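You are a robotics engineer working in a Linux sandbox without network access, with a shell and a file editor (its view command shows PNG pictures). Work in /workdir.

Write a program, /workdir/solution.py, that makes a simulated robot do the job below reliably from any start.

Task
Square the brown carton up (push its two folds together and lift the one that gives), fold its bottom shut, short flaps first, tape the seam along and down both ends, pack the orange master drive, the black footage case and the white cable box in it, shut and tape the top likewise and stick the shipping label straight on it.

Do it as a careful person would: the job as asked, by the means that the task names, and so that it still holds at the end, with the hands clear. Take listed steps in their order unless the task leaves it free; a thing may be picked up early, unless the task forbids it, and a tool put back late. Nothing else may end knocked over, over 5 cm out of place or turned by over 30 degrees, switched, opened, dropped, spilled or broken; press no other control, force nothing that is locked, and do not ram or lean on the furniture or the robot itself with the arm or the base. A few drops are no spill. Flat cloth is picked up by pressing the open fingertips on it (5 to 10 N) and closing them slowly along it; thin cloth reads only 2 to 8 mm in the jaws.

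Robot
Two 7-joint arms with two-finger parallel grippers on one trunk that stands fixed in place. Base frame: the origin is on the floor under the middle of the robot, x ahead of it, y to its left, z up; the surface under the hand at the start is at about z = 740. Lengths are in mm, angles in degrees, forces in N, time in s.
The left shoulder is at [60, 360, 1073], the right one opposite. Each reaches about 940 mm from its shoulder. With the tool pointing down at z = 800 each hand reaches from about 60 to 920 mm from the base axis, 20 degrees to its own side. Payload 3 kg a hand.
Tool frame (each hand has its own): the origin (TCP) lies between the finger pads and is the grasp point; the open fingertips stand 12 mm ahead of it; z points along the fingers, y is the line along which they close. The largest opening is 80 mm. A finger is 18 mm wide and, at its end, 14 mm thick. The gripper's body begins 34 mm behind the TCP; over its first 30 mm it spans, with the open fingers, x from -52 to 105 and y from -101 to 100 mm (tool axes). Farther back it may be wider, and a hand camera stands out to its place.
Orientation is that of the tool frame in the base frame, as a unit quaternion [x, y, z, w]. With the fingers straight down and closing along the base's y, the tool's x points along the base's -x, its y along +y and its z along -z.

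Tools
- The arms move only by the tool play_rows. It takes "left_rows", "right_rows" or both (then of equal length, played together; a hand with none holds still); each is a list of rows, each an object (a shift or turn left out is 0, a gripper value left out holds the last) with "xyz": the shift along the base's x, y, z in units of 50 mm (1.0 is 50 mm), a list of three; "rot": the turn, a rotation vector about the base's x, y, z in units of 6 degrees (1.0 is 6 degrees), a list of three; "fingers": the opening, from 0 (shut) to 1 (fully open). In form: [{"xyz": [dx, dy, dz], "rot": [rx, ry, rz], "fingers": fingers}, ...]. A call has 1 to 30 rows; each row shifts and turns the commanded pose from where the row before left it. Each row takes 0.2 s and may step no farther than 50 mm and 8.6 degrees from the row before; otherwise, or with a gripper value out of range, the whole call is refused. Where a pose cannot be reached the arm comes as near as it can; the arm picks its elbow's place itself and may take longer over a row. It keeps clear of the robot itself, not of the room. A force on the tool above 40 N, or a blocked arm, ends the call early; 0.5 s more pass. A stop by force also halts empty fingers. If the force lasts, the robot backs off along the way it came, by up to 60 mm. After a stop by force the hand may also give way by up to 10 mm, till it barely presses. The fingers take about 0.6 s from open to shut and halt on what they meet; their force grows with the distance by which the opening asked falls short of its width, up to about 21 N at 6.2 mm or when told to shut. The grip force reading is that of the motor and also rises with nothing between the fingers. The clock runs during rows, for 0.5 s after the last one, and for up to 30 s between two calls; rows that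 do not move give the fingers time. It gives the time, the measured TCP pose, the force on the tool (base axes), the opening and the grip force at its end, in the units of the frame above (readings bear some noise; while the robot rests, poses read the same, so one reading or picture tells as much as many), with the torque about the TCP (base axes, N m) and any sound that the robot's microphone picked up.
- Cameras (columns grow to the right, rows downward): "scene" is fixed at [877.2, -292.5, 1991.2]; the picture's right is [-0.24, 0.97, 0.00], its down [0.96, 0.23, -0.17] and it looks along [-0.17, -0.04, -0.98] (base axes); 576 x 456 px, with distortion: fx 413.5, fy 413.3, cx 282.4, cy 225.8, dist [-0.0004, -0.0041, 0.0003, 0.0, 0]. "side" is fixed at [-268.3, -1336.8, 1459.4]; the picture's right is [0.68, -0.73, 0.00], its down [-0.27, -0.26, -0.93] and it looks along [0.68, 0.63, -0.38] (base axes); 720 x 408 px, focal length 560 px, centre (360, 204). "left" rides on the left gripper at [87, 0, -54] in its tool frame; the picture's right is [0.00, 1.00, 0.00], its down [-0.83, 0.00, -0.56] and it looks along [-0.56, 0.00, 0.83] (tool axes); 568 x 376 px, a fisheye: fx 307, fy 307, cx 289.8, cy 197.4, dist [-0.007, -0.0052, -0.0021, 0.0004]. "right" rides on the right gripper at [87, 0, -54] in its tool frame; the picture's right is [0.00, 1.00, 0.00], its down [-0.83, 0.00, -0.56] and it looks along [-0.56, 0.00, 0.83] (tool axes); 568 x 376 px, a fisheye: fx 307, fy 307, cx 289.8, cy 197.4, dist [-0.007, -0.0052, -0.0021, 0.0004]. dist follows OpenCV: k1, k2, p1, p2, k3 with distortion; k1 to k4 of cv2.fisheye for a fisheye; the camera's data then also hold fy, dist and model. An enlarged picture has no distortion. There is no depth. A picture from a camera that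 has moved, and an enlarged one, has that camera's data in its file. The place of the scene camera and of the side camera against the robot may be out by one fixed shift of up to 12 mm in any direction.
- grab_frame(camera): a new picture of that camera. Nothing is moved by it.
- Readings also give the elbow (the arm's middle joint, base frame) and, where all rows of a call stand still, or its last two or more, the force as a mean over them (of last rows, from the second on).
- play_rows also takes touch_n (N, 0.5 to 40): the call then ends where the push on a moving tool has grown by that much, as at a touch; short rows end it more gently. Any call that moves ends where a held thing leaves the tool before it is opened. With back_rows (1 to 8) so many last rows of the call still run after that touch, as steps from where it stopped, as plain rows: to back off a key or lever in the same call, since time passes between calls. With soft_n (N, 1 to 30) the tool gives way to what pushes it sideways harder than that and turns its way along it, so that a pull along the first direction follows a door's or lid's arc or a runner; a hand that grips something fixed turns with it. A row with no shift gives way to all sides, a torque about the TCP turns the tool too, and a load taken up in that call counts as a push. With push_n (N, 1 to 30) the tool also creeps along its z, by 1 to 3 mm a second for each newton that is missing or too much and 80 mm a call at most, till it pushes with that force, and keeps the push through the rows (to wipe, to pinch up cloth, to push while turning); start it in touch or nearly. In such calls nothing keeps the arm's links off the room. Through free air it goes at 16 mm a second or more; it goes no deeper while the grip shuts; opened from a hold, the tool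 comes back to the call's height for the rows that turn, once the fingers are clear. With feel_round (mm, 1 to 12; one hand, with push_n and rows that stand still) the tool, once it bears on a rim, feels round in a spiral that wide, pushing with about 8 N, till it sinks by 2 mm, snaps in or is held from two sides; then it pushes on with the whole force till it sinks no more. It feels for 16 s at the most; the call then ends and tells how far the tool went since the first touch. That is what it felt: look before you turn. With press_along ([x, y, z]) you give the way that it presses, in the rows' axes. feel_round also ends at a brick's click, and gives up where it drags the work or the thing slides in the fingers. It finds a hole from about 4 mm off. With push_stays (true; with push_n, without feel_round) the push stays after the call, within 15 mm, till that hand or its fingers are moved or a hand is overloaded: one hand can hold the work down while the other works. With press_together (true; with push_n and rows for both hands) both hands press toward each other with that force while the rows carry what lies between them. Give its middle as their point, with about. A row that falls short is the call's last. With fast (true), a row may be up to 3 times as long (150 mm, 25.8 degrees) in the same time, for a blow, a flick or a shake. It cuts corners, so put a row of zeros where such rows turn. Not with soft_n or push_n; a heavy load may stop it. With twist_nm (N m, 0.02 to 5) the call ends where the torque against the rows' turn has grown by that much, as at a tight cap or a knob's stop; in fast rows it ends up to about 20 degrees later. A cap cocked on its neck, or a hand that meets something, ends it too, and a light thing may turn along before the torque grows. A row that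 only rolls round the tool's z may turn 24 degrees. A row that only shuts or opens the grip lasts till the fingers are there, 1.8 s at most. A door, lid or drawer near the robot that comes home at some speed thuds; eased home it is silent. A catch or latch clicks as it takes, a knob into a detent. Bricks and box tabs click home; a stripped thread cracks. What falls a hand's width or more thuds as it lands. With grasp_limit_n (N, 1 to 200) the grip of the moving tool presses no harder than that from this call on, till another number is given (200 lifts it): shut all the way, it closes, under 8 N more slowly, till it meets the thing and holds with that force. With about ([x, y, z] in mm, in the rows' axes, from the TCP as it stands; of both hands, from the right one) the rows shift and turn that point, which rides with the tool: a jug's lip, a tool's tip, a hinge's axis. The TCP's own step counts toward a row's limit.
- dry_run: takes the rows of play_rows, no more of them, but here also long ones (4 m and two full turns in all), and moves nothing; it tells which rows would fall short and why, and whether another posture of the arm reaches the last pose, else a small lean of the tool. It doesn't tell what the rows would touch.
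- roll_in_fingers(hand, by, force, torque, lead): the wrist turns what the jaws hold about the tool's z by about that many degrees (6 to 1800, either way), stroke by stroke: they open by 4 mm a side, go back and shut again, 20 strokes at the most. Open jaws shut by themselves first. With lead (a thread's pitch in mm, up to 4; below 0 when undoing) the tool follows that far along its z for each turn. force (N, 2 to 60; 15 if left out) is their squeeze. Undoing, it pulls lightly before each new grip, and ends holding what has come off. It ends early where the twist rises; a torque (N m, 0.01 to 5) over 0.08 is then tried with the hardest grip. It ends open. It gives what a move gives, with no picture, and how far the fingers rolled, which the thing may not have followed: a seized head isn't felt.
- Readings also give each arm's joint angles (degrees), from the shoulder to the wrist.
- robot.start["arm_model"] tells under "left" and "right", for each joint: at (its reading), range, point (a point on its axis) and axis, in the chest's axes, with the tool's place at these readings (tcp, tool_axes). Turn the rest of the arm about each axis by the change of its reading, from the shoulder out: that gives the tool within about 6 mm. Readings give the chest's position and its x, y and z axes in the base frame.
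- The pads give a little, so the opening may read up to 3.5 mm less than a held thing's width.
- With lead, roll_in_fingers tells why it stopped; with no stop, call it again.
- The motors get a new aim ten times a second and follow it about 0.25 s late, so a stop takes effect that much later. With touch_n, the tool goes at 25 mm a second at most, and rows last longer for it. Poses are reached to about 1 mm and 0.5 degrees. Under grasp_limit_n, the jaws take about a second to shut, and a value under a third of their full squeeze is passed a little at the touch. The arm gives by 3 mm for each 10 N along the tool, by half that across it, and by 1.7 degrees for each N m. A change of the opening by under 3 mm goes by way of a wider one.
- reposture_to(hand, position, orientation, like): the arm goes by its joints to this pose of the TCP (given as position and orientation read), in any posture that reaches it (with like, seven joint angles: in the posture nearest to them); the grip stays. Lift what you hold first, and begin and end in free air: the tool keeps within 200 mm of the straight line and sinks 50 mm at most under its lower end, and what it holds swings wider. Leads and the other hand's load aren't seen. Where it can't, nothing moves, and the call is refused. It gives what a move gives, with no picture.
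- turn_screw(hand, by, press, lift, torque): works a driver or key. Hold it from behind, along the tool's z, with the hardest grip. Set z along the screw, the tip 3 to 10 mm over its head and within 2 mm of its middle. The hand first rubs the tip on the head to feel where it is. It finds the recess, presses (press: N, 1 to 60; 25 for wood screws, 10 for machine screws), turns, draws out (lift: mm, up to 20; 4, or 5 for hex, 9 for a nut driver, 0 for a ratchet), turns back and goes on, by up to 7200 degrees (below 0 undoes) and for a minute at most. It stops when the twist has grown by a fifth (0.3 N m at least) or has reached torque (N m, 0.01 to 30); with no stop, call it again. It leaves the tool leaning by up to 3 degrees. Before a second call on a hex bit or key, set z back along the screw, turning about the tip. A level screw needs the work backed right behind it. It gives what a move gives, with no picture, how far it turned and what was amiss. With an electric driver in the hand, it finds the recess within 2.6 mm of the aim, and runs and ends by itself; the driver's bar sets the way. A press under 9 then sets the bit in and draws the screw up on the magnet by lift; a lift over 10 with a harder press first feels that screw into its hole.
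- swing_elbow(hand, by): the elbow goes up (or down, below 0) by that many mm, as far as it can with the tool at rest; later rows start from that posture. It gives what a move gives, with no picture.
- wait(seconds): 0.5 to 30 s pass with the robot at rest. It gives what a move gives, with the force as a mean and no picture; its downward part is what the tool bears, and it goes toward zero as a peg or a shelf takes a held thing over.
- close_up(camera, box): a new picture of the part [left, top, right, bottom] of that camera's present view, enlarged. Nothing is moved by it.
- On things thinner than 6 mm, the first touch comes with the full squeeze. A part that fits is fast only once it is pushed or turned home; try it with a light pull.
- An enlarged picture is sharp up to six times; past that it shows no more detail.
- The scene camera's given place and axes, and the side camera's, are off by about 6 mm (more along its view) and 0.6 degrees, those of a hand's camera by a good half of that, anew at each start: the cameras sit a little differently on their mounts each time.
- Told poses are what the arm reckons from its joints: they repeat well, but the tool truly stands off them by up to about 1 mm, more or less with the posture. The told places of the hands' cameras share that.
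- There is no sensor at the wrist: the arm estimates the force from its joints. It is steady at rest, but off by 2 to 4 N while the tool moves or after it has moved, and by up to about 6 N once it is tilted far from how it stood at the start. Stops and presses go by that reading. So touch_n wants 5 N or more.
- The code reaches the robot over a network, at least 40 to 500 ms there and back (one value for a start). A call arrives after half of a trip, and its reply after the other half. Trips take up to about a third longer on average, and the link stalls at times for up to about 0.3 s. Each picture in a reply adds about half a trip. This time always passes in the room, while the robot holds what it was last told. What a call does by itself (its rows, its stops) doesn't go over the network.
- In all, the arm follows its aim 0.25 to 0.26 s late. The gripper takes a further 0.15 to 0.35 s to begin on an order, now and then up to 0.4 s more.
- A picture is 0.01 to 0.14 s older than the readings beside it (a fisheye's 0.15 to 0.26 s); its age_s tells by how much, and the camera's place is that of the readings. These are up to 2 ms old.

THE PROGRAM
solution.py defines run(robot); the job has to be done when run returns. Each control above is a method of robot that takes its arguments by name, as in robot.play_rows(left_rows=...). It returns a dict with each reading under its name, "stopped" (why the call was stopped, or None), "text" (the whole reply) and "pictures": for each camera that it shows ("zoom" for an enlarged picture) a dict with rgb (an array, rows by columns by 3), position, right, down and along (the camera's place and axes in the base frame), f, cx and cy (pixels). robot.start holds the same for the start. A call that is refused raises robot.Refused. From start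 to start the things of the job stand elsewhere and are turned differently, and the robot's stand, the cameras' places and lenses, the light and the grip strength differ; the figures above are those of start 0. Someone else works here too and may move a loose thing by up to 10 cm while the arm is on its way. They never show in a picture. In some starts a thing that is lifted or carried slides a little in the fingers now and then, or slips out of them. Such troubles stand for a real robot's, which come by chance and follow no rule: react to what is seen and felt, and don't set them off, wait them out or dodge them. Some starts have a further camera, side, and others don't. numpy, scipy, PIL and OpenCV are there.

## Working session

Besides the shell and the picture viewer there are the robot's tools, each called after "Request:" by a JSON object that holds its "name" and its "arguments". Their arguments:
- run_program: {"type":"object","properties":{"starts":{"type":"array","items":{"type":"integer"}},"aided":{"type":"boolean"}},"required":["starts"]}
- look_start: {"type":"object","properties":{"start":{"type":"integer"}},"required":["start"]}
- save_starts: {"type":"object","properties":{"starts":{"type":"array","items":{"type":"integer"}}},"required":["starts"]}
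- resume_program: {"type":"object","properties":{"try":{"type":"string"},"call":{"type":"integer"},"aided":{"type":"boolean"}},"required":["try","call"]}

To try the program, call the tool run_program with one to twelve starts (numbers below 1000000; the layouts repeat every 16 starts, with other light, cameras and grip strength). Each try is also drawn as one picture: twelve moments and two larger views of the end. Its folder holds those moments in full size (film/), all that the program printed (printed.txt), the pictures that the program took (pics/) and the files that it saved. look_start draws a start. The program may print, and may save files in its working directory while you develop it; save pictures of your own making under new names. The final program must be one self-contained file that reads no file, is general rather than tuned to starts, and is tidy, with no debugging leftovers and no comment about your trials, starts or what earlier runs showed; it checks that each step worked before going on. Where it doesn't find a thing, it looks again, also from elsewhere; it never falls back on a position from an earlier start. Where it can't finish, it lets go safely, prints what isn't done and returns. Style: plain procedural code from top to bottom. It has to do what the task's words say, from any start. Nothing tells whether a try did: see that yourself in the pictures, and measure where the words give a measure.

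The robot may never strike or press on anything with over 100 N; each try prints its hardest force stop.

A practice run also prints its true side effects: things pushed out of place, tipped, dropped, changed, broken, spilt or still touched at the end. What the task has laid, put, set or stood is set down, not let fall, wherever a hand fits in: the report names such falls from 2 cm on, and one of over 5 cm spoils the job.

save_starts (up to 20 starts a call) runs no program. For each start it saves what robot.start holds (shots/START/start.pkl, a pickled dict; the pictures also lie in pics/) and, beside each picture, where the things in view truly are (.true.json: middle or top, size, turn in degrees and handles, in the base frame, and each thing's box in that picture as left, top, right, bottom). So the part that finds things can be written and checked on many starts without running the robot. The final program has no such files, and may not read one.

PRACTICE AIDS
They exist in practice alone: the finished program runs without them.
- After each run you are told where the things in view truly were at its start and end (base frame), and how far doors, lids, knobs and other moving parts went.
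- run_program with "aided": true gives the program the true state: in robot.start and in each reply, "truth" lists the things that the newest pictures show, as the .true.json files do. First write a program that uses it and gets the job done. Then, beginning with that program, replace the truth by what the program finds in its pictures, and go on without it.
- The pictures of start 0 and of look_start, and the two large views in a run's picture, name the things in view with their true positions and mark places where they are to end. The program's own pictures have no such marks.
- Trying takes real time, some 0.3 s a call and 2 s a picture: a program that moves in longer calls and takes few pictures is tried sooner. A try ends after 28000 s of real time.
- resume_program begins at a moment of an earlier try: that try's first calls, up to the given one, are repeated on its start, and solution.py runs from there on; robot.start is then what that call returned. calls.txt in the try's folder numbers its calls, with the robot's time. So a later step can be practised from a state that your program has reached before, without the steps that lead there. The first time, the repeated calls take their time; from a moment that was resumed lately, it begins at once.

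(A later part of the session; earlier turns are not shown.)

```bash
cd /workdir && wc -l src/* && cat mk.sh && cat src/a_base.py src/b_motion.py
```

```text
   96 src/a_base.py
  145 src/b_motion.py
  168 src/c_vision.py
  265 src/d_find.py
   90 src/dbg.py
  277 src/e_carton.py
   99 src/f_tape.py
  158 src/g_pack.py
   78 src/h_label.py
   36 src/z_run.py
 1412 total
#!/bin/bash
# mk.sh final | mk.sh LAST [run step] : builds solution.py
cd /workdir/src
if [ "$1" = final ]; then cat [a-z]_*.py | grep -v '#D$' > ../solution.py
else (cat [a-z]_*.py dbg.py; echo "LAST = ${1:-99}"; [ -n "$2" ] && echo "RESUME = ('$2', $3)" || echo "RESUME = None"; [ -f extra.py ] && cat extra.py) > ../solution.py
[ -n "$2" ] && grep "^== $3 " ../runs/$2/log.txt
fi; python3 -m py_compile ../solution.py
"""Squares up a flat carton, shuts and tapes its bottom, packs it, shuts and tapes its top and labels it.

Lengths are in mm, angles in degrees. A pose is (position, rotation matrix); a spot is (x, y, yaw) on the table.
"""
import cv2
import numpy as np
from scipy.ndimage import map_coordinates
from scipy.optimize import least_squares, minimize
from scipy.spatial.transform import Rotation

X, Y, Z = np.eye(3)
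DOWN = np.diag([-1.0, 1.0, -1.0])
SIDE = {'left': 1, 'right': -1}
SHOULDER = {'left': (60, 360), 'right': (60, -360)}

TABLE, MAT = 740.0, 744.0
MAT_SIZE = (370, 960)

# The carton: card thickness, half its inside, half its walls' height (to the long and the short flaps' creases).
CARD = 3.6
HALF_LONG, HALF_SHORT = 120.0, 85.0
LONG_CREASE, SHORT_CREASE, FLAP = 51.0, 47.0, 85.0
FLAT_SIZE = (2 * (HALF_LONG + HALF_SHORT), 2 * (LONG_CREASE + FLAP))
LYING_ANGLE, SPRUNG_ANGLE = 70, 55  # where the opened walls and the folded long flaps spring back to

# Height of the walls' middle as the carton lies on a long wall or a short one, or stands on flaps or on its bottom.
ON_LONG_WALL = MAT + HALF_SHORT + CARD
ON_SHORT_WALL = MAT + HALF_LONG + CARD
ON_FLAPS = MAT + LONG_CREASE + FLAP
ON_BOTTOM = MAT + LONG_CREASE + CARD / 2

ITEMS = {
    'orange master drive': dict(size=(105, 56, 22), tone='warm', sticker=36),
    'black footage case': dict(size=(85, 50, 24), tone='dark', sticker=31),
    'white cable box': dict(size=(110, 52, 32), tone='bright', sticker=0),
}
CARRY_Z = ON_BOTTOM + LONG_CREASE + FLAP + 48
LABEL_SIZE, LABEL_TAB, LABEL_Z = (114, 76), 38, 819.0
FINGER_FACE = np.array([9.0, 0.0, 2.0])

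# Parts of the tape gun, seen from a point on its handle: x toward the roller, y toward the roll.
ROLLER, ROLL, HANDLE = np.array([[178.0, -35, 0], [73, 25, 0], [-49.5, 0, 0]])
ROLLER_RADIUS, GUN_GRIP, GUN_Z = 12.0, 11.0, 768.0

state = {}


class Unfinished(Exception):
    """A step could not be done."""


# ---------------------------------------------------------------- geometry

def vec(*values):
    return np.array(values, float)


def rot(axis, angle):
    return Rotation.from_rotvec(np.radians(angle) * np.asarray(axis, float) / np.linalg.norm(axis)).as_matrix()


def sin(angle):
    return np.sin(np.radians(angle))


def cos(angle):
    return np.cos(np.radians(angle))


def wrap(angle, period=360):
    return (angle + period / 2) % period - period / 2


def at(spot, points):
    """Points given in a spot's own axes, in the base frame."""
    c, s = cos(spot[2]), sin(spot[2])
    return np.asarray(points, float) @ np.array([[c, s, 0], [-s, c, 0], [0, 0, 1]]) + (spot[0], spot[1], 0)


def within(spot, points):
    """Points of the base frame in a spot's own axes."""
    return (np.asarray(points, float) - (spot[0], spot[1], 0)) @ rot(Z, spot[2])


def pose_at(spot, position, rotation):
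    return at(spot, position), rot(Z, spot[2]) @ rotation


def near(spot, other, distance, angle):
    return np.linalg.norm(spot[:2] - other[:2]) < distance and abs(wrap(spot[2] - other[2], 180)) < angle


def block(length, width, *heights):
    """Corners of a centred rectangle at each of the heights."""
    return np.array([(i * length / 2, j * width / 2, z) for z in heights for i in (-1, 1) for j in (-1, 1)])


# ---------------------------------------------------------------- moving

def call(control, **arguments):
    reply = getattr(state['robot'], control)(**arguments)
    if control not in ('grab_frame', 'close_up'):
        state.update(reply=reply, views={})
    state['heard'] += str(reply.get('heard', ''))
    dbg_reply(control, reply)  #D
    return reply


def require(condition, trouble):
    if not condition:
        raise Unfinished(trouble)


def measured(hand):
    reply = state['reply']
    return vec(*reply[hand + '_position']), Rotation.from_quat(reply[hand + '_orientation']).as_matrix()


def force(hand):
    return vec(*state['reply'][hand + '_wrist_force'])


def opening(hand):
    return state['reply'][hand + '_opening']


def moved(pose, offset):
    return pose[0] + offset, pose[1]


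def by_tips(position, rotation):
    """The pose that has the fingertips at the position."""
    return position - 12 * rotation[:, 2], rotation


def raised(poses, height):
    return {hand: moved(pose, height * Z) for hand, pose in poses.items()}


def move(*ways, step=40, turn=8, grip=None, may_stop=False, **options):
    """Takes the hands through the ways, each a pose for every moving hand. Tells whether they got to the end."""
    hands = list(ways[0])
    track = {hand: [state['aim'][hand]] for hand in hands}
    rows = {hand: [] for hand in hands}
    for way in ways:
        legs = {hand: (way[hand][0] - track[hand][-1][0],
                       Rotation.from_matrix(way[hand][1] @ track[hand][-1][1].T).as_rotvec(degrees=True))
                for hand in hands}
        count = max(1, *(int(np.ceil(max(np.linalg.norm(d) / step, np.linalg.norm(w) / turn))) for d, w in legs.values()))
        for hand, (distance, angle) in legs.items():
            row = {'xyz': (distance / count / 50).tolist(), 'rot': (angle / count / 6).tolist()}
            if grip is not None:
                row['fingers'] = (grip[hand] if isinstance(grip, dict) else grip) / 80
            rows[hand] += [row] * count
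            twist = Rotation.from_rotvec(angle / count, degrees=True).as_matrix()
            for _ in range(count):
                position, rotation = track[hand][-1]
                track[hand].append((position + distance / count, twist @ rotation))
    total = len(rows[hands[0]])
    for first in range(0, total, 30):
        reply = call('play_rows', **{hand + '_rows': rows[hand][first:first + 30] for hand in hands}, **options)
        trouble = reply['stopped'] or next((key for key in reply if 'out of reach' in key), None)
        for hand in hands:
            state['aim'][hand] = measured(hand) if trouble else track[hand][min(first + 30, total)]
        if trouble:
            require(may_stop, trouble)
            return False
    return True


def go(hand, *poses, **options):
    return move(*({hand: pose} for pose in poses), **options)


def shift(hand, offset, **options):
    return go(hand, moved(state['aim'][hand], offset), **options)


def fingers(width, *hands, **options):
    return move({hand: state['aim'][hand] for hand in hands}, grip=width, **options)


def touch(hand, offset, step=1.0, push=6):
    """Creeps by the offset at most. Tells whether the hand met something."""
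    return not shift(hand, offset, step=step, touch_n=push, may_stop=True)


def reposture(hand, pose, like):
    reply = call('reposture_to', hand=hand, position=pose[0].tolist(), like=list(like),
                 orientation=Rotation.from_matrix(pose[1]).as_quat().tolist())
    state['aim'][hand] = measured(hand) if reply['stopped'] else pose
    require(not reply['stopped'], reply['stopped'])


def gate(*hands):
    """High poses beside the work, on the way to and from the parking places."""
    return {hand: (vec(440, SIDE[hand] * 540, 1120), rot(Z, SIDE[hand] * 25) @ DOWN) for hand in hands}


def park():
    """Takes both arms out of the scene camera's sight, and into the posture that all steps begin with."""
    places = {hand: (vec(150, s * 740, 1120), rot(Z, s * 75) @ DOWN) for hand, s in SIDE.items()}
    places = {hand: pose for hand, pose in places.items() if np.linalg.norm(state['aim'][hand][0] - pose[0]) > 1}
    if places:
        move(gate(*places), places, step=49, may_stop=True)
    for hand, pose in places.items():
        reposture(hand, pose, (-74, -30, 0, 140, 0, 70, 0))



def grasp(hand, name, width, release):
    """Shuts the fingers on a thing of that width, and notes where it lies and how wide to open them again."""
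    fingers(0, hand)
    note('grasp', hand[0])  #D
    state['held'][hand] = state['aim'][hand], state['reply'][hand + '_joint angles'], release
    require(abs(opening(hand) - width + 1) < 5, f'the {name} is not in the hand')


def put_back(hand):
    """Sets what the hand holds down where it was taken from."""
    pose, posture, release = state['held'][hand]
    reposture(hand, moved(pose, 280 * Z), posture)
    go(hand, moved(pose, 60 * Z), step=30, may_stop=True)
    if go(hand, moved(pose, 14 * Z), step=10, may_stop=True):
        touch(hand, -14 * Z, step=1.5)
    fingers(release, hand, may_stop=True)
    del state['held'][hand]
    go(hand, moved(pose, pose[1] @ (14, 0, -5)), moved(pose, 200 * Z), step=25, may_stop=True)


def let_go():
    """Backs both hands off the work, puts back what they hold and parks them."""
    for hand in ('right', 'left'):
        if hand not in state['held']:
            fingers(min(opening(hand) + 30, 80), hand, may_stop=True)
        position, rotation = state['aim'][hand] = measured(hand)
        clear = position - 15 * rotation[:, 2] + 5 * Z
        go(hand, (clear, rotation), (clear + max(1060 - clear[2], 30) * Z, rotation), step=15, may_stop=True)
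    for hand in list(state['held']):
        put_back(hand)
    park()
```

```bash
cd /workdir && cat src/c_vision.py src/d_find.py
```

```text
# ---------------------------------------------------------------- pictures

def project(view, points):
    """Picture coordinates of points in the base frame."""
    x, y, z = np.moveaxis((np.asarray(points, float) - view['position']) @ view['axes'], -1, 0)
    k = view.get('dist')
    if view.get('model') == 'fisheye':
        radius = np.hypot(x, y) + 1e-9
        angle = np.arctan2(radius, z)
        scale = angle * np.polyval([k[3], k[2], k[1], k[0], 1], angle ** 2) / radius
    elif k is not None:
        scale = np.polyval([k[4], k[1], k[0], 1], np.minimum((x * x + y * y) / z ** 2, 1.5)) / z
    else:
        scale = 1 / z
    return np.stack([view['cx'] + view['f'] * x * scale, view['cy'] + view.get('fy', view['f']) * y * scale], -1) - 0.5


def as_view(picture, correction=np.zeros(6)):
    """A picture with its camera's place and axes, shifted and turned by the correction."""
    axes = np.column_stack([picture['right'], picture['down'], picture['along']])
    turn = Rotation.from_rotvec(correction[3:], degrees=True).as_matrix()
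    return dict(picture, position=picture['position'] + correction[:3], axes=turn @ axes)


def tone(view, kind):
    """How warm, green, red, bright or dark each pixel is. Logarithms make contrasts independent of the light."""
    r, g, b = np.moveaxis(np.log(view['rgb'].astype(np.float32) + 12), -1, 0)
    return {'warm': r - b, 'green': g - r, 'red': r - g, 'bright': (r + b) / 2, 'dark': -g}[kind]


def sample(view, kind, points):
    """The picture's tone at points of the base frame."""
    return map_coordinates(tone(view, kind), project(view, points).T[::-1], order=1, mode='nearest').T


def region(view, corners):
    """Which pixels lie inside the corners' outline."""
    hull = cv2.convexHull(np.round(project(view, corners)).astype(np.int32))
    return cv2.fillConvexPoly(np.zeros(view['rgb'].shape[:2], np.uint8), hull, 1) > 0


def rectify(view, image, centre, rows, columns, reach, grain):
    """The image redrawn on a square of a plane, grain mm a pixel; NaN where the picture does not show it."""
    steps = np.arange(-round(reach / grain), round(reach / grain) + 1) * grain
    points = centre + steps[:, None, None] * rows + steps[None, :, None] * columns
    pixels = project(view, points).astype(np.float32)
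    return cv2.remap(image, pixels[..., 0], pixels[..., 1], cv2.INTER_LINEAR, borderValue=np.nan), points


def print_on(view, spot, height, reach):
    """The fine detail of a level square round the spot, a millimetre a pixel."""
    image, axes = cv2.GaussianBlur(tone(view, 'bright'), (0, 0), 1), rot(Z, spot[2])
    flat = np.nan_to_num(rectify(view, image, at(spot, height * Z), axes[:, 0], axes[:, 1], reach, 1)[0], nan=image.mean())
    return cv2.GaussianBlur(flat, (0, 0), 1.2) - cv2.GaussianBlur(flat, (0, 0), 4)


def likeness(name, view, spot, height, slack):
    """How well the print seen on a thing earlier matches the picture, at most slack mm from the spot."""
    pattern = state['prints'][name]
    match = cv2.matchTemplate(print_on(view, spot, height, len(pattern) // 2 + slack), pattern, cv2.TM_CCOEFF_NORMED)
    D['match'] = f"{match.max():.2f}@{fm(np.subtract(np.unravel_index(match.argmax(), match.shape), slack))}"  #D
    return match.max()


def find_patches(view, kind, patches, centre, reach, yaws=range(-90, 90, 6), allowed=None, grain=3):
    """Spot and contrast of the best match for level rectangles (u, v, length, width) that stand out on all sides."""
    image = tone(view, kind)
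    margin = np.abs(patches).max() + 5 * grain
    best = (None, -np.inf)
    for yaw in yaws:
        flat, points = rectify(view, image, centre, rot(Z, yaw) @ X, rot(Z, yaw) @ Y, reach + margin, grain)
        inner, outer = np.nan_to_num(flat, nan=image.min()), np.nan_to_num(flat, nan=np.median(image))
        contrasts = []
        for patch in np.array(patches) / grain:
            half = np.round(patch[2:] / 2).astype(int)
            for step, size in (((1, 0), (2 * half[1] - 1, 3)), ((0, 1), (3, 2 * half[0] - 1))):
                bands = cv2.blur(inner, size), cv2.blur(outer, size)
                for sign in (-1, 1):
                    inside, outside = (np.roll(band, -np.round(patch[:2] + sign * (half + gap) * step).astype(int), (0, 1))
                                       for band, gap in zip(bands, (-2, 3)))
                    contrasts.append(inside - outside)
        response = np.sort(np.reshape(contrasts, (-1, 4, *flat.shape)), 1)[:, :2].mean(1).min(0)
        response[np.linalg.norm(points - centre, axis=-1) > reach] = -9
        if allowed:
            response[~allowed(points)] = -9
        index = np.unravel_index(response.argmax(), response.shape)
        if response[index] > best[1]:
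            best = (vec(*points[index][:2], yaw), float(response[index]))
    return best


def outline(view, corners):
    """Points along the edges of the corners' outline in the picture, with each edge's outward normal and length."""
    pixels = project(view, corners)
    hull = pixels[cv2.convexHull(pixels.astype(np.float32), returnPoints=False)[:, 0]]
    edges = np.roll(hull, -1, 0) - hull
    lengths = np.linalg.norm(edges, axis=1) + 1e-9
    return hull[:, None] + edges[:, None] * np.linspace(0.06, 0.94, 24)[:, None], edges[:, ::-1] * (1, -1) / lengths[:, None], lengths


def outline_contrast(view, image, parts, offset, creases):
    """Inner less outer tone along the parts' common outline; with creases, the steps of tone along all their outlines."""
    outlines = [outline(view, part) for part in parts]
    total = weight = 1e-9
    for points, normals, lengths in outlines:
        inner, outer = (map_coordinates(image, (points + s * offset * normals[:, None]).T[::-1], order=1, mode='nearest').T
                        for s in (-1, 1))
        shown = np.ones(inner.shape)
        for others, outward, _ in outlines:
            if others is not points and not creases:
                beyond = (points + normals[:, None]) @ outward.T - np.sum(others[:, 0] * outward, 1)
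                shown *= np.clip(beyond.max(-1) / 2, 0, 1)
        contrasts = np.sum((inner - outer) * shown, 1) / (shown.sum(1) + 1e-9)
        total += np.tanh(2 * (np.abs(contrasts) if creases else contrasts)) / 2 @ (lengths * shown.mean(1))
        weight += lengths @ shown.mean(1)
    return total / weight


def fit_outline(view, kind, shape, guesses, blurs=(8, 4, 1.5), creases=False):
    """Moves the spot, and the shape's own further values, until the shape's outlines lie on edges of the picture.

    Gives the values and the mean contrast along the outlines.
    """
    image, guesses = tone(view, kind), np.atleast_2d(guesses).astype(float)
    values = guesses[0]
    corners = shape(*values[3:])[0]
    per_mm = view['f'] / np.linalg.norm(at(values, corners.mean(0)) - view['position'])
    units = np.ones(len(values))
    units[2:] = np.degrees(2 / np.ptp(corners[:, :2], axis=0).max())

    def misfit(trial, blurred, offset):
        return -outline_contrast(view, blurred, [at(trial, part) for part in shape(*trial[3:])], offset, creases)

    for blur in blurs:
        blurred = cv2.GaussianBlur(image, (0, 0), 0.7 * blur * per_mm)
        offset = max(blur * per_mm, 1)
        values = min(guesses, key=lambda guess: misfit(guess, blurred, offset))
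        simplex = np.vstack([values, values + np.diag(units) * blur])
        result = minimize(misfit, values, (blurred, offset), 'Nelder-Mead',
                          options={'initial_simplex': simplex, 'xatol': 0.05, 'fatol': 1e-4})
        guesses = [result.x]
    dbg_fit(view, shape, result.x, -result.fun)  #D
    return result.x, -result.fun


def find_fingers(view, position, rotation):
    """Where the upper face of the shut fingertips shows in the picture, or None."""
    grain = 0.4
    flat, points = rectify(view, view['rgb'].min(2).astype(np.float32), position + rotation @ FINGER_FACE,
                           rotation[:, 2], rotation[:, 1], 64, grain)
    template = np.zeros((111, 151), np.float32)
    finger = np.array([(8.2, 9), (13.4, 9), (13.4, -8), (24.5, -25), (24.5, -28), (19.6, -28), (8.2, -10.5)])
    for s in (-1, 1):
        cv2.fillPoly(template, [np.round((finger * (s, 1) / grain + (75, 70)) * 16).astype(np.int32)], 1, shift=4)
    match = cv2.matchTemplate(np.nan_to_num(flat), cv2.GaussianBlur(template, (0, 0), 1), cv2.TM_CCOEFF_NORMED)
    _, best, _, (column, row) = cv2.minMaxLoc(match)
    return project(view, points[row + 70, column + 75]) if best > 0.5 else None


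def camera_correction(sightings):
    """The shift and turn of the camera that best explain (picture, point, pixel) sightings."""
    def residuals(correction):
        misses = [(project(as_view(picture, correction), point) - pixel)
                  * np.linalg.norm(point - picture['position']) / picture['f'] for picture, point, pixel in sightings]
        return np.r_[np.ravel(misses) / 0.6, correction[:3] / 8, correction[3:] / 0.8]

    return least_squares(residuals, np.zeros(6), loss='soft_l1', f_scale=2).x


# ---------------------------------------------------------------- finding things

def camera_view(camera, picture):
    return dict(as_view(picture, state['correction'] * (camera == 'scene')), camera=camera, picture=picture)


def look(camera='scene'):
    """The camera's picture of things as they have been since the last move."""
    if camera not in state['views']:
        state['views'][camera] = camera_view(camera, call('grab_frame', camera=camera)['pictures'][camera])
    return state['views'][camera]


def look_closer(view, point, radius):
    """An enlarged picture, from the view's camera, of what lies within the radius of the point."""
    size = vec(*view['rgb'].shape[1::-1])
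    half = size / 2 * min(1, 2 * view['f'] * radius / np.linalg.norm(point - view['position']) / size.min())
    middle = np.clip(project(view, point), half, size - half)
    reply = call('close_up', camera=view['camera'], box=[int(v) for v in (*(middle - half), *(middle + half))])
    return camera_view(view['camera'], reply['pictures']['zoom'])


def looks(name, place):
    """Pictures in which to seek a thing until it is found: the scene camera's, then a hand's from both sides of the place."""
    park()
    yield look()
    hand = 'left' if place[1] > -100 else 'right'
    for side in (-90, 90):
        dbg('   LOOK AGAIN', name)  #D
        above = vec(min(place[0], 600), place[1] + side, 1130), rot(Y, 20) @ DOWN
        move(gate(hand), {hand: above}, step=49, grip=80, may_stop=True)
        yield look(hand)
    raise Unfinished(f'the {name} is not to be seen')


def remember(name, spot, parts):
    """Keeps the scene camera's picture of a thing that has been found."""
    park()
    state['seen'][name] = look(), at(spot, np.vstack(parts))


def check_unmoved(name):
    """Raises if mat has come bare where the thing was last seen."""
    before, corners = state['seen'][name]
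    old, new = tone(before, 'green'), tone(look(), 'green')
    mat = np.percentile(old[region(before, at(state['mat'], block(*MAT_SIZE, MAT)))], 75)
    bared = region(before, corners) & (old < mat - 0.4) & (new > mat - 0.12)
    dbg_bared(cv2.erode(bared.astype(np.uint8), np.ones((2, 2))).sum())  #D
    require(cv2.erode(bared.astype(np.uint8), np.ones((2, 2))).sum() < 25, f'the {name} was moved meanwhile')


def find_mat():
    place = vec(600, -200, MAT)
    for view in looks('packing mat', place):
        spot, contrast = find_patches(view, 'green', [(0, 0, *MAT_SIZE)], place, 400, range(-12, 13, 2), grain=8)
        if contrast > 0.06:
            state['mat'] = fit_outline(view, 'green', lambda: [block(*MAT_SIZE, MAT)], spot, (8, 4))[0]
            return


def calibrate():
    """Shows the scene camera the right hand's fingertips in several places, and corrects the camera's pose."""
    scene, rotation = look(), rot(X, 80) @ rot(Z, -90) @ DOWN
    move(gate('right'), {'right': (vec(450, -450, 1120), rot(X, 40) @ rot(Z, -90) @ DOWN)}, step=49, grip=0)
    sightings = []
    for x, y, z in ((500, -120, 1050), (680, -120, 900), (680, 120, 1050), (500, 120, 880), (590, 0, 860), (590, 0, 1080)):
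        go('right', (vec(x, state['mat'][1] + y, z), rotation), step=49, may_stop=True)
        position, held = measured('right')
        picture = look_closer(scene, position, 80)['picture']
        pixel = find_fingers(as_view(picture), position, held)
        if pixel is not None:
            sightings.append((picture, position + held @ FINGER_FACE, pixel))
    require(len(sightings) >= 4, 'the scene camera does not show the fingers')
    state['correction'] = camera_correction(sightings)


def find_label():
    place = at(state['mat'], (90, 310, LABEL_Z))
    for view in looks('label', place):
        spot, contrast = find_patches(view, 'bright', [(0, 0, *LABEL_SIZE)], place, 130, range(-40, 41, 5))
        if contrast > 0.35:
            view = look_closer(view, at(spot, LABEL_Z * Z), 100)
            state['label'] = fit_outline(view, 'bright', lambda: [block(*LABEL_SIZE, LABEL_Z)], spot, (4, 1.5))[0]
            state['prints']['label'] = print_on(view, state['label'], LABEL_Z, 31)
            return park()


def gun_shape():
    hub = [ROLL + (37 * cos(angle), 37 * sin(angle), GUN_Z + 24) for angle in range(0, 360, 20)]
    return [HANDLE + block(131, 24, GUN_Z - 13, GUN_Z + 9), np.array(hub)]


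def find_gun():
    place = at(state['mat'], (0, -280, GUN_Z))
    for view in looks('tape gun', place):
        handle, contrast = find_patches(view, 'red', [(0, 0, 131, 27)], place, 330, allowed=on_table)
        if contrast > 0.3:
            guesses = [(*at((*handle[:2], yaw), -HANDLE)[:2], yaw) for yaw in handle[2] + vec(-4, 0, 4, 176, 180, 184)]
            spot, contrast = fit_outline(look_closer(view, at(handle, GUN_Z * Z), 190), 'red', gun_shape, guesses, (6, 3, 1.5))
            if contrast > 0.17:
                state['gun'] = vec(*spot[:2], wrap(spot[2]))
                return remember('tape gun', spot, gun_shape())


def on_table(points):
    return within(state['mat'], points)[..., 0] > -MAT_SIZE[0] / 2 - 10


def ground(spot):
    """Height of what an item lies on: the mat, the table, or the edge between them."""
    inside = np.min(np.divide(MAT_SIZE, 2) - np.abs(within(state['mat'], (*spot[:2], 0))[:2]))
    return np.interp(inside, (-45, 15), (TABLE, MAT))


def item_top(name, spot):
    return ground(spot) + ITEMS[name]['size'][2]


def search_item(name, view, place):
    """Rough spot and contrast of an item; one with a sticker shows as two patches, one at each end."""
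    def allowed(points):
        return on_table(points) & (np.abs(within(state['label'], points)[..., :2] - (26, 0)).max(-1) > 70)

    item = ITEMS[name]
    (length, width, height), sticker = item['size'], item['sticker']
    ends = [(s * (length + sticker) / 4, 0, (length - sticker) / 2, width) for s in (-1, 1)]
    return find_patches(view, item['tone'], ends if sticker else [(0, 0, length, width)], place + (height - 4) * Z, 480,
                        allowed=allowed)


def fit_item(name, view, spot):
    item, base = ITEMS[name], ground(spot)
    length, width, height = item['size']
    if item['sticker']:
        parts = [np.vstack([block(length, width, base + 4, base + height - 4), block(length - 8, width - 8, base, base + height)])]
    else:
        parts = [block(length, width, base, base + height), block(length, width, base + height)]
    return fit_outline(view, item['tone'], lambda: parts, spot, (5, 2.5, 1), creases=not item['sticker'])[0]


def find_items():
    """Finds the items that are still to be packed."""
    place = at(state['mat'], (0, 330, MAT))
    for name in state['items']:
        for view in looks(name, place):
            spot, contrast = search_item(name, view, place)
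            if contrast > 0.2:
                view = look_closer(view, at(spot, (MAT + 12) * Z), 100)
                spot = state['items'][name] = fit_item(name, view, spot)
                state['prints'][name] = print_on(view, spot, item_top(name, spot), 24)
                dbg_item(name, spot, contrast)  #D
                break
    park()


def flat_shape():
    return [block(*FLAT_SIZE, MAT + 1, MAT + 12)]


def lying_shape(skew):
    """The opened carton on a long wall, its short walls that far off their usual lean; the spot is the lower wall's."""
    floor = block(2 * HALF_LONG + CARD, FLAT_SIZE[1], MAT + 1)
    return [np.vstack([floor, floor + vec(cos(LYING_ANGLE + skew), 0, sin(LYING_ANGLE + skew)) * 2 * HALF_SHORT + 5 * Z])]


def flap_point(side, half, crease, angle, radius, gap):
    """A point off the outer face of a flap that is folded in by the angle, and that face's normal."""
    normal = vec(0, side * cos(angle), sin(angle))
    return vec(0, side * (half - radius * sin(angle)), crease + radius * cos(angle)) + normal * (CARD + gap), normal


def standing_shape(middle, short=0, long=0):
    """The carton with its walls' middle at that height and its upper flaps folded in by these angles."""
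    def flap(side, half, crease, angle, width):
        return np.array([flap_point(side, half + CARD / 2, middle + crease, angle, radius, -gap * CARD)[0] + x * width / 2 * X
                         for radius in (0, FLAP) for gap in (0.5, 1.5) for x in (-1, 1)])

    parts = [block(2 * (HALF_LONG + CARD) - 1, 2 * (HALF_SHORT + CARD) - 1, MAT + 1, middle + SHORT_CREASE + 1)]
    parts += [flap(s, HALF_SHORT, LONG_CREASE, long, 2 * HALF_LONG - 5) for s in (-1, 1)]
    parts += [flap(s, HALF_LONG, SHORT_CREASE, short, 2 * HALF_SHORT - 7)[:, [1, 0, 2]] for s in (-1, 1)]
    if short == long:
        parts = [np.vstack(parts)]
    return lambda skew: [part + np.outer(part[:, 1] * sin(skew), X) for part in parts]


def find_flat_carton():
    """Finds the flat carton; its x runs from the upper short wall to the upper long one, as the slots between the flaps tell."""
    place = at(state['mat'], (MAT + 10) * Z)
    for view in looks('flat carton', place):
        spot, contrast = find_patches(view, 'warm', [(0, 0, *FLAT_SIZE)], place, 300, range(-90, 90, 3), grain=6)
        if contrast > 0.2:
            view = look_closer(view, at(spot, MAT * Z), 270)
            spot = fit_outline(view, 'warm', flat_shape, spot, (8, 4, 2))[0]
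            u, v = np.meshgrid(HALF_LONG - HALF_SHORT + np.arange(-12, 13), np.r_[-125:-60:3, 62:125:3])
            profiles = [sample(view, 'dark', at(spot, np.dstack([s * u, v, np.full_like(u, MAT + 11)]))).mean(0) for s in (-1, 1)]
            turned = np.argmax([profile.max() - np.median(profile) for profile in profiles])
            state['carton'] = vec(*spot[:2], wrap(spot[2] + 90 + 180 * turned) - 90)
            dbg('flat', state['carton'])  #D
            return remember('carton', spot, flat_shape())


def find_carton(*shapes):
    """Finds the carton near where it was left. Tells whether it is more like the first of the shapes than like the others."""
    place, offsets = at(state['carton'], ON_FLAPS * Z), range(-100, 101, 25)
    guesses = [(*state['carton'] + (x, y, yaw), 0) for x in offsets for y in offsets for yaw in (0, -12, 12, -24, 24)]
    for view in looks('carton', place):
        view = look_closer(view, place, 260)
        rough = fit_outline(view, 'warm', shapes[0], guesses, (12,))[0]
        fits = [fit_outline(view, 'warm', shape, rough, (5, 1.5)) for shape in shapes]
        best = np.argmax([contrast for _, contrast in fits])
        fit, contrast = fits[best]
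        dbg_carton(view, shapes[best], fit, [contrast for _, contrast in fits])  #D
        if contrast > 0.14:
            state.update(carton=fit[:3], skew=fit[3])
            remember('carton', fit, shapes[best](fit[3]))
            return best == 0


# ---------------------------------------------------------------- room to work

def fixtures():
    """The label feeder and the tape gun as blocks, each (spot, length, width, top)."""
    def part(spot, offset, *size):
        return (vec(*at(spot, offset)[:2], spot[2]), *size)

    label, gun = state['label'], state['gun']
    return [(label, *LABEL_SIZE, LABEL_Z), part(label, 26 * X, 120, 120, LABEL_Z),
            part(gun, HANDLE, 140, 24, GUN_Z + 13), part(gun, ROLLER + (-25, 12, 0), 75, 50, GUN_Z + 24),
            *(part(gun, ROLL, 108 * cos(angle), 108 * sin(angle), GUN_Z + 24) for angle in (15, 35, 55, 75))]


def item_blocks(without=None):
    return [(spot, *ITEMS[name]['size'][:2], MAT + ITEMS[name]['size'][2])
            for name, spot in state['items'].items() if name != without]


def obstacles(without=None):
    return fixtures() + item_blocks(without)


def clearance(points, blocks):
    """The least distance of the points from the blocks; below zero if one lies inside."""
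    least = np.inf
    for spot, length, width, top in blocks:
        outside = np.abs(within(spot, points)) - (length / 2, width / 2, top)
        least = min(least, np.min(np.linalg.norm(np.maximum(outside, 0), axis=-1) + np.minimum(outside.max(-1), 0)))
    return least


def hand_points(pose, width):
    """Points on the outside of a hand whose fingers are that far apart."""
    points = [(x, s * (width / 2 + y), z) for x in (-10, 10) for s in (-1, 1) for y, z in ((0, 12), (14, 12), (25, -25))]
    points += [(s * x, y, z) for s in (-1, 1) for y in range(-100, 101, 20) for x, z in ((20, -34), (30, -108))]
    points += [(x, y, z) for y in (-15, 15) for x, z in ((-52, -40), (60, -60), (99, -46), (112, -62))]
    points += [(r * cos(angle), r * sin(angle), z) for r, z in ((55, -150), (110, -190)) for angle in range(0, 360, 30)]
    return pose[0] + np.array(points) @ pose[1].T


def rim_points(spot, length, width):
    """Points round the foot of a rectangle."""
    along = np.linspace(-0.5, 0.5, 17)
    return at(spot, [(u * length, v * width, MAT) for u in along for v in along if max(abs(u), abs(v)) == 0.5])
```

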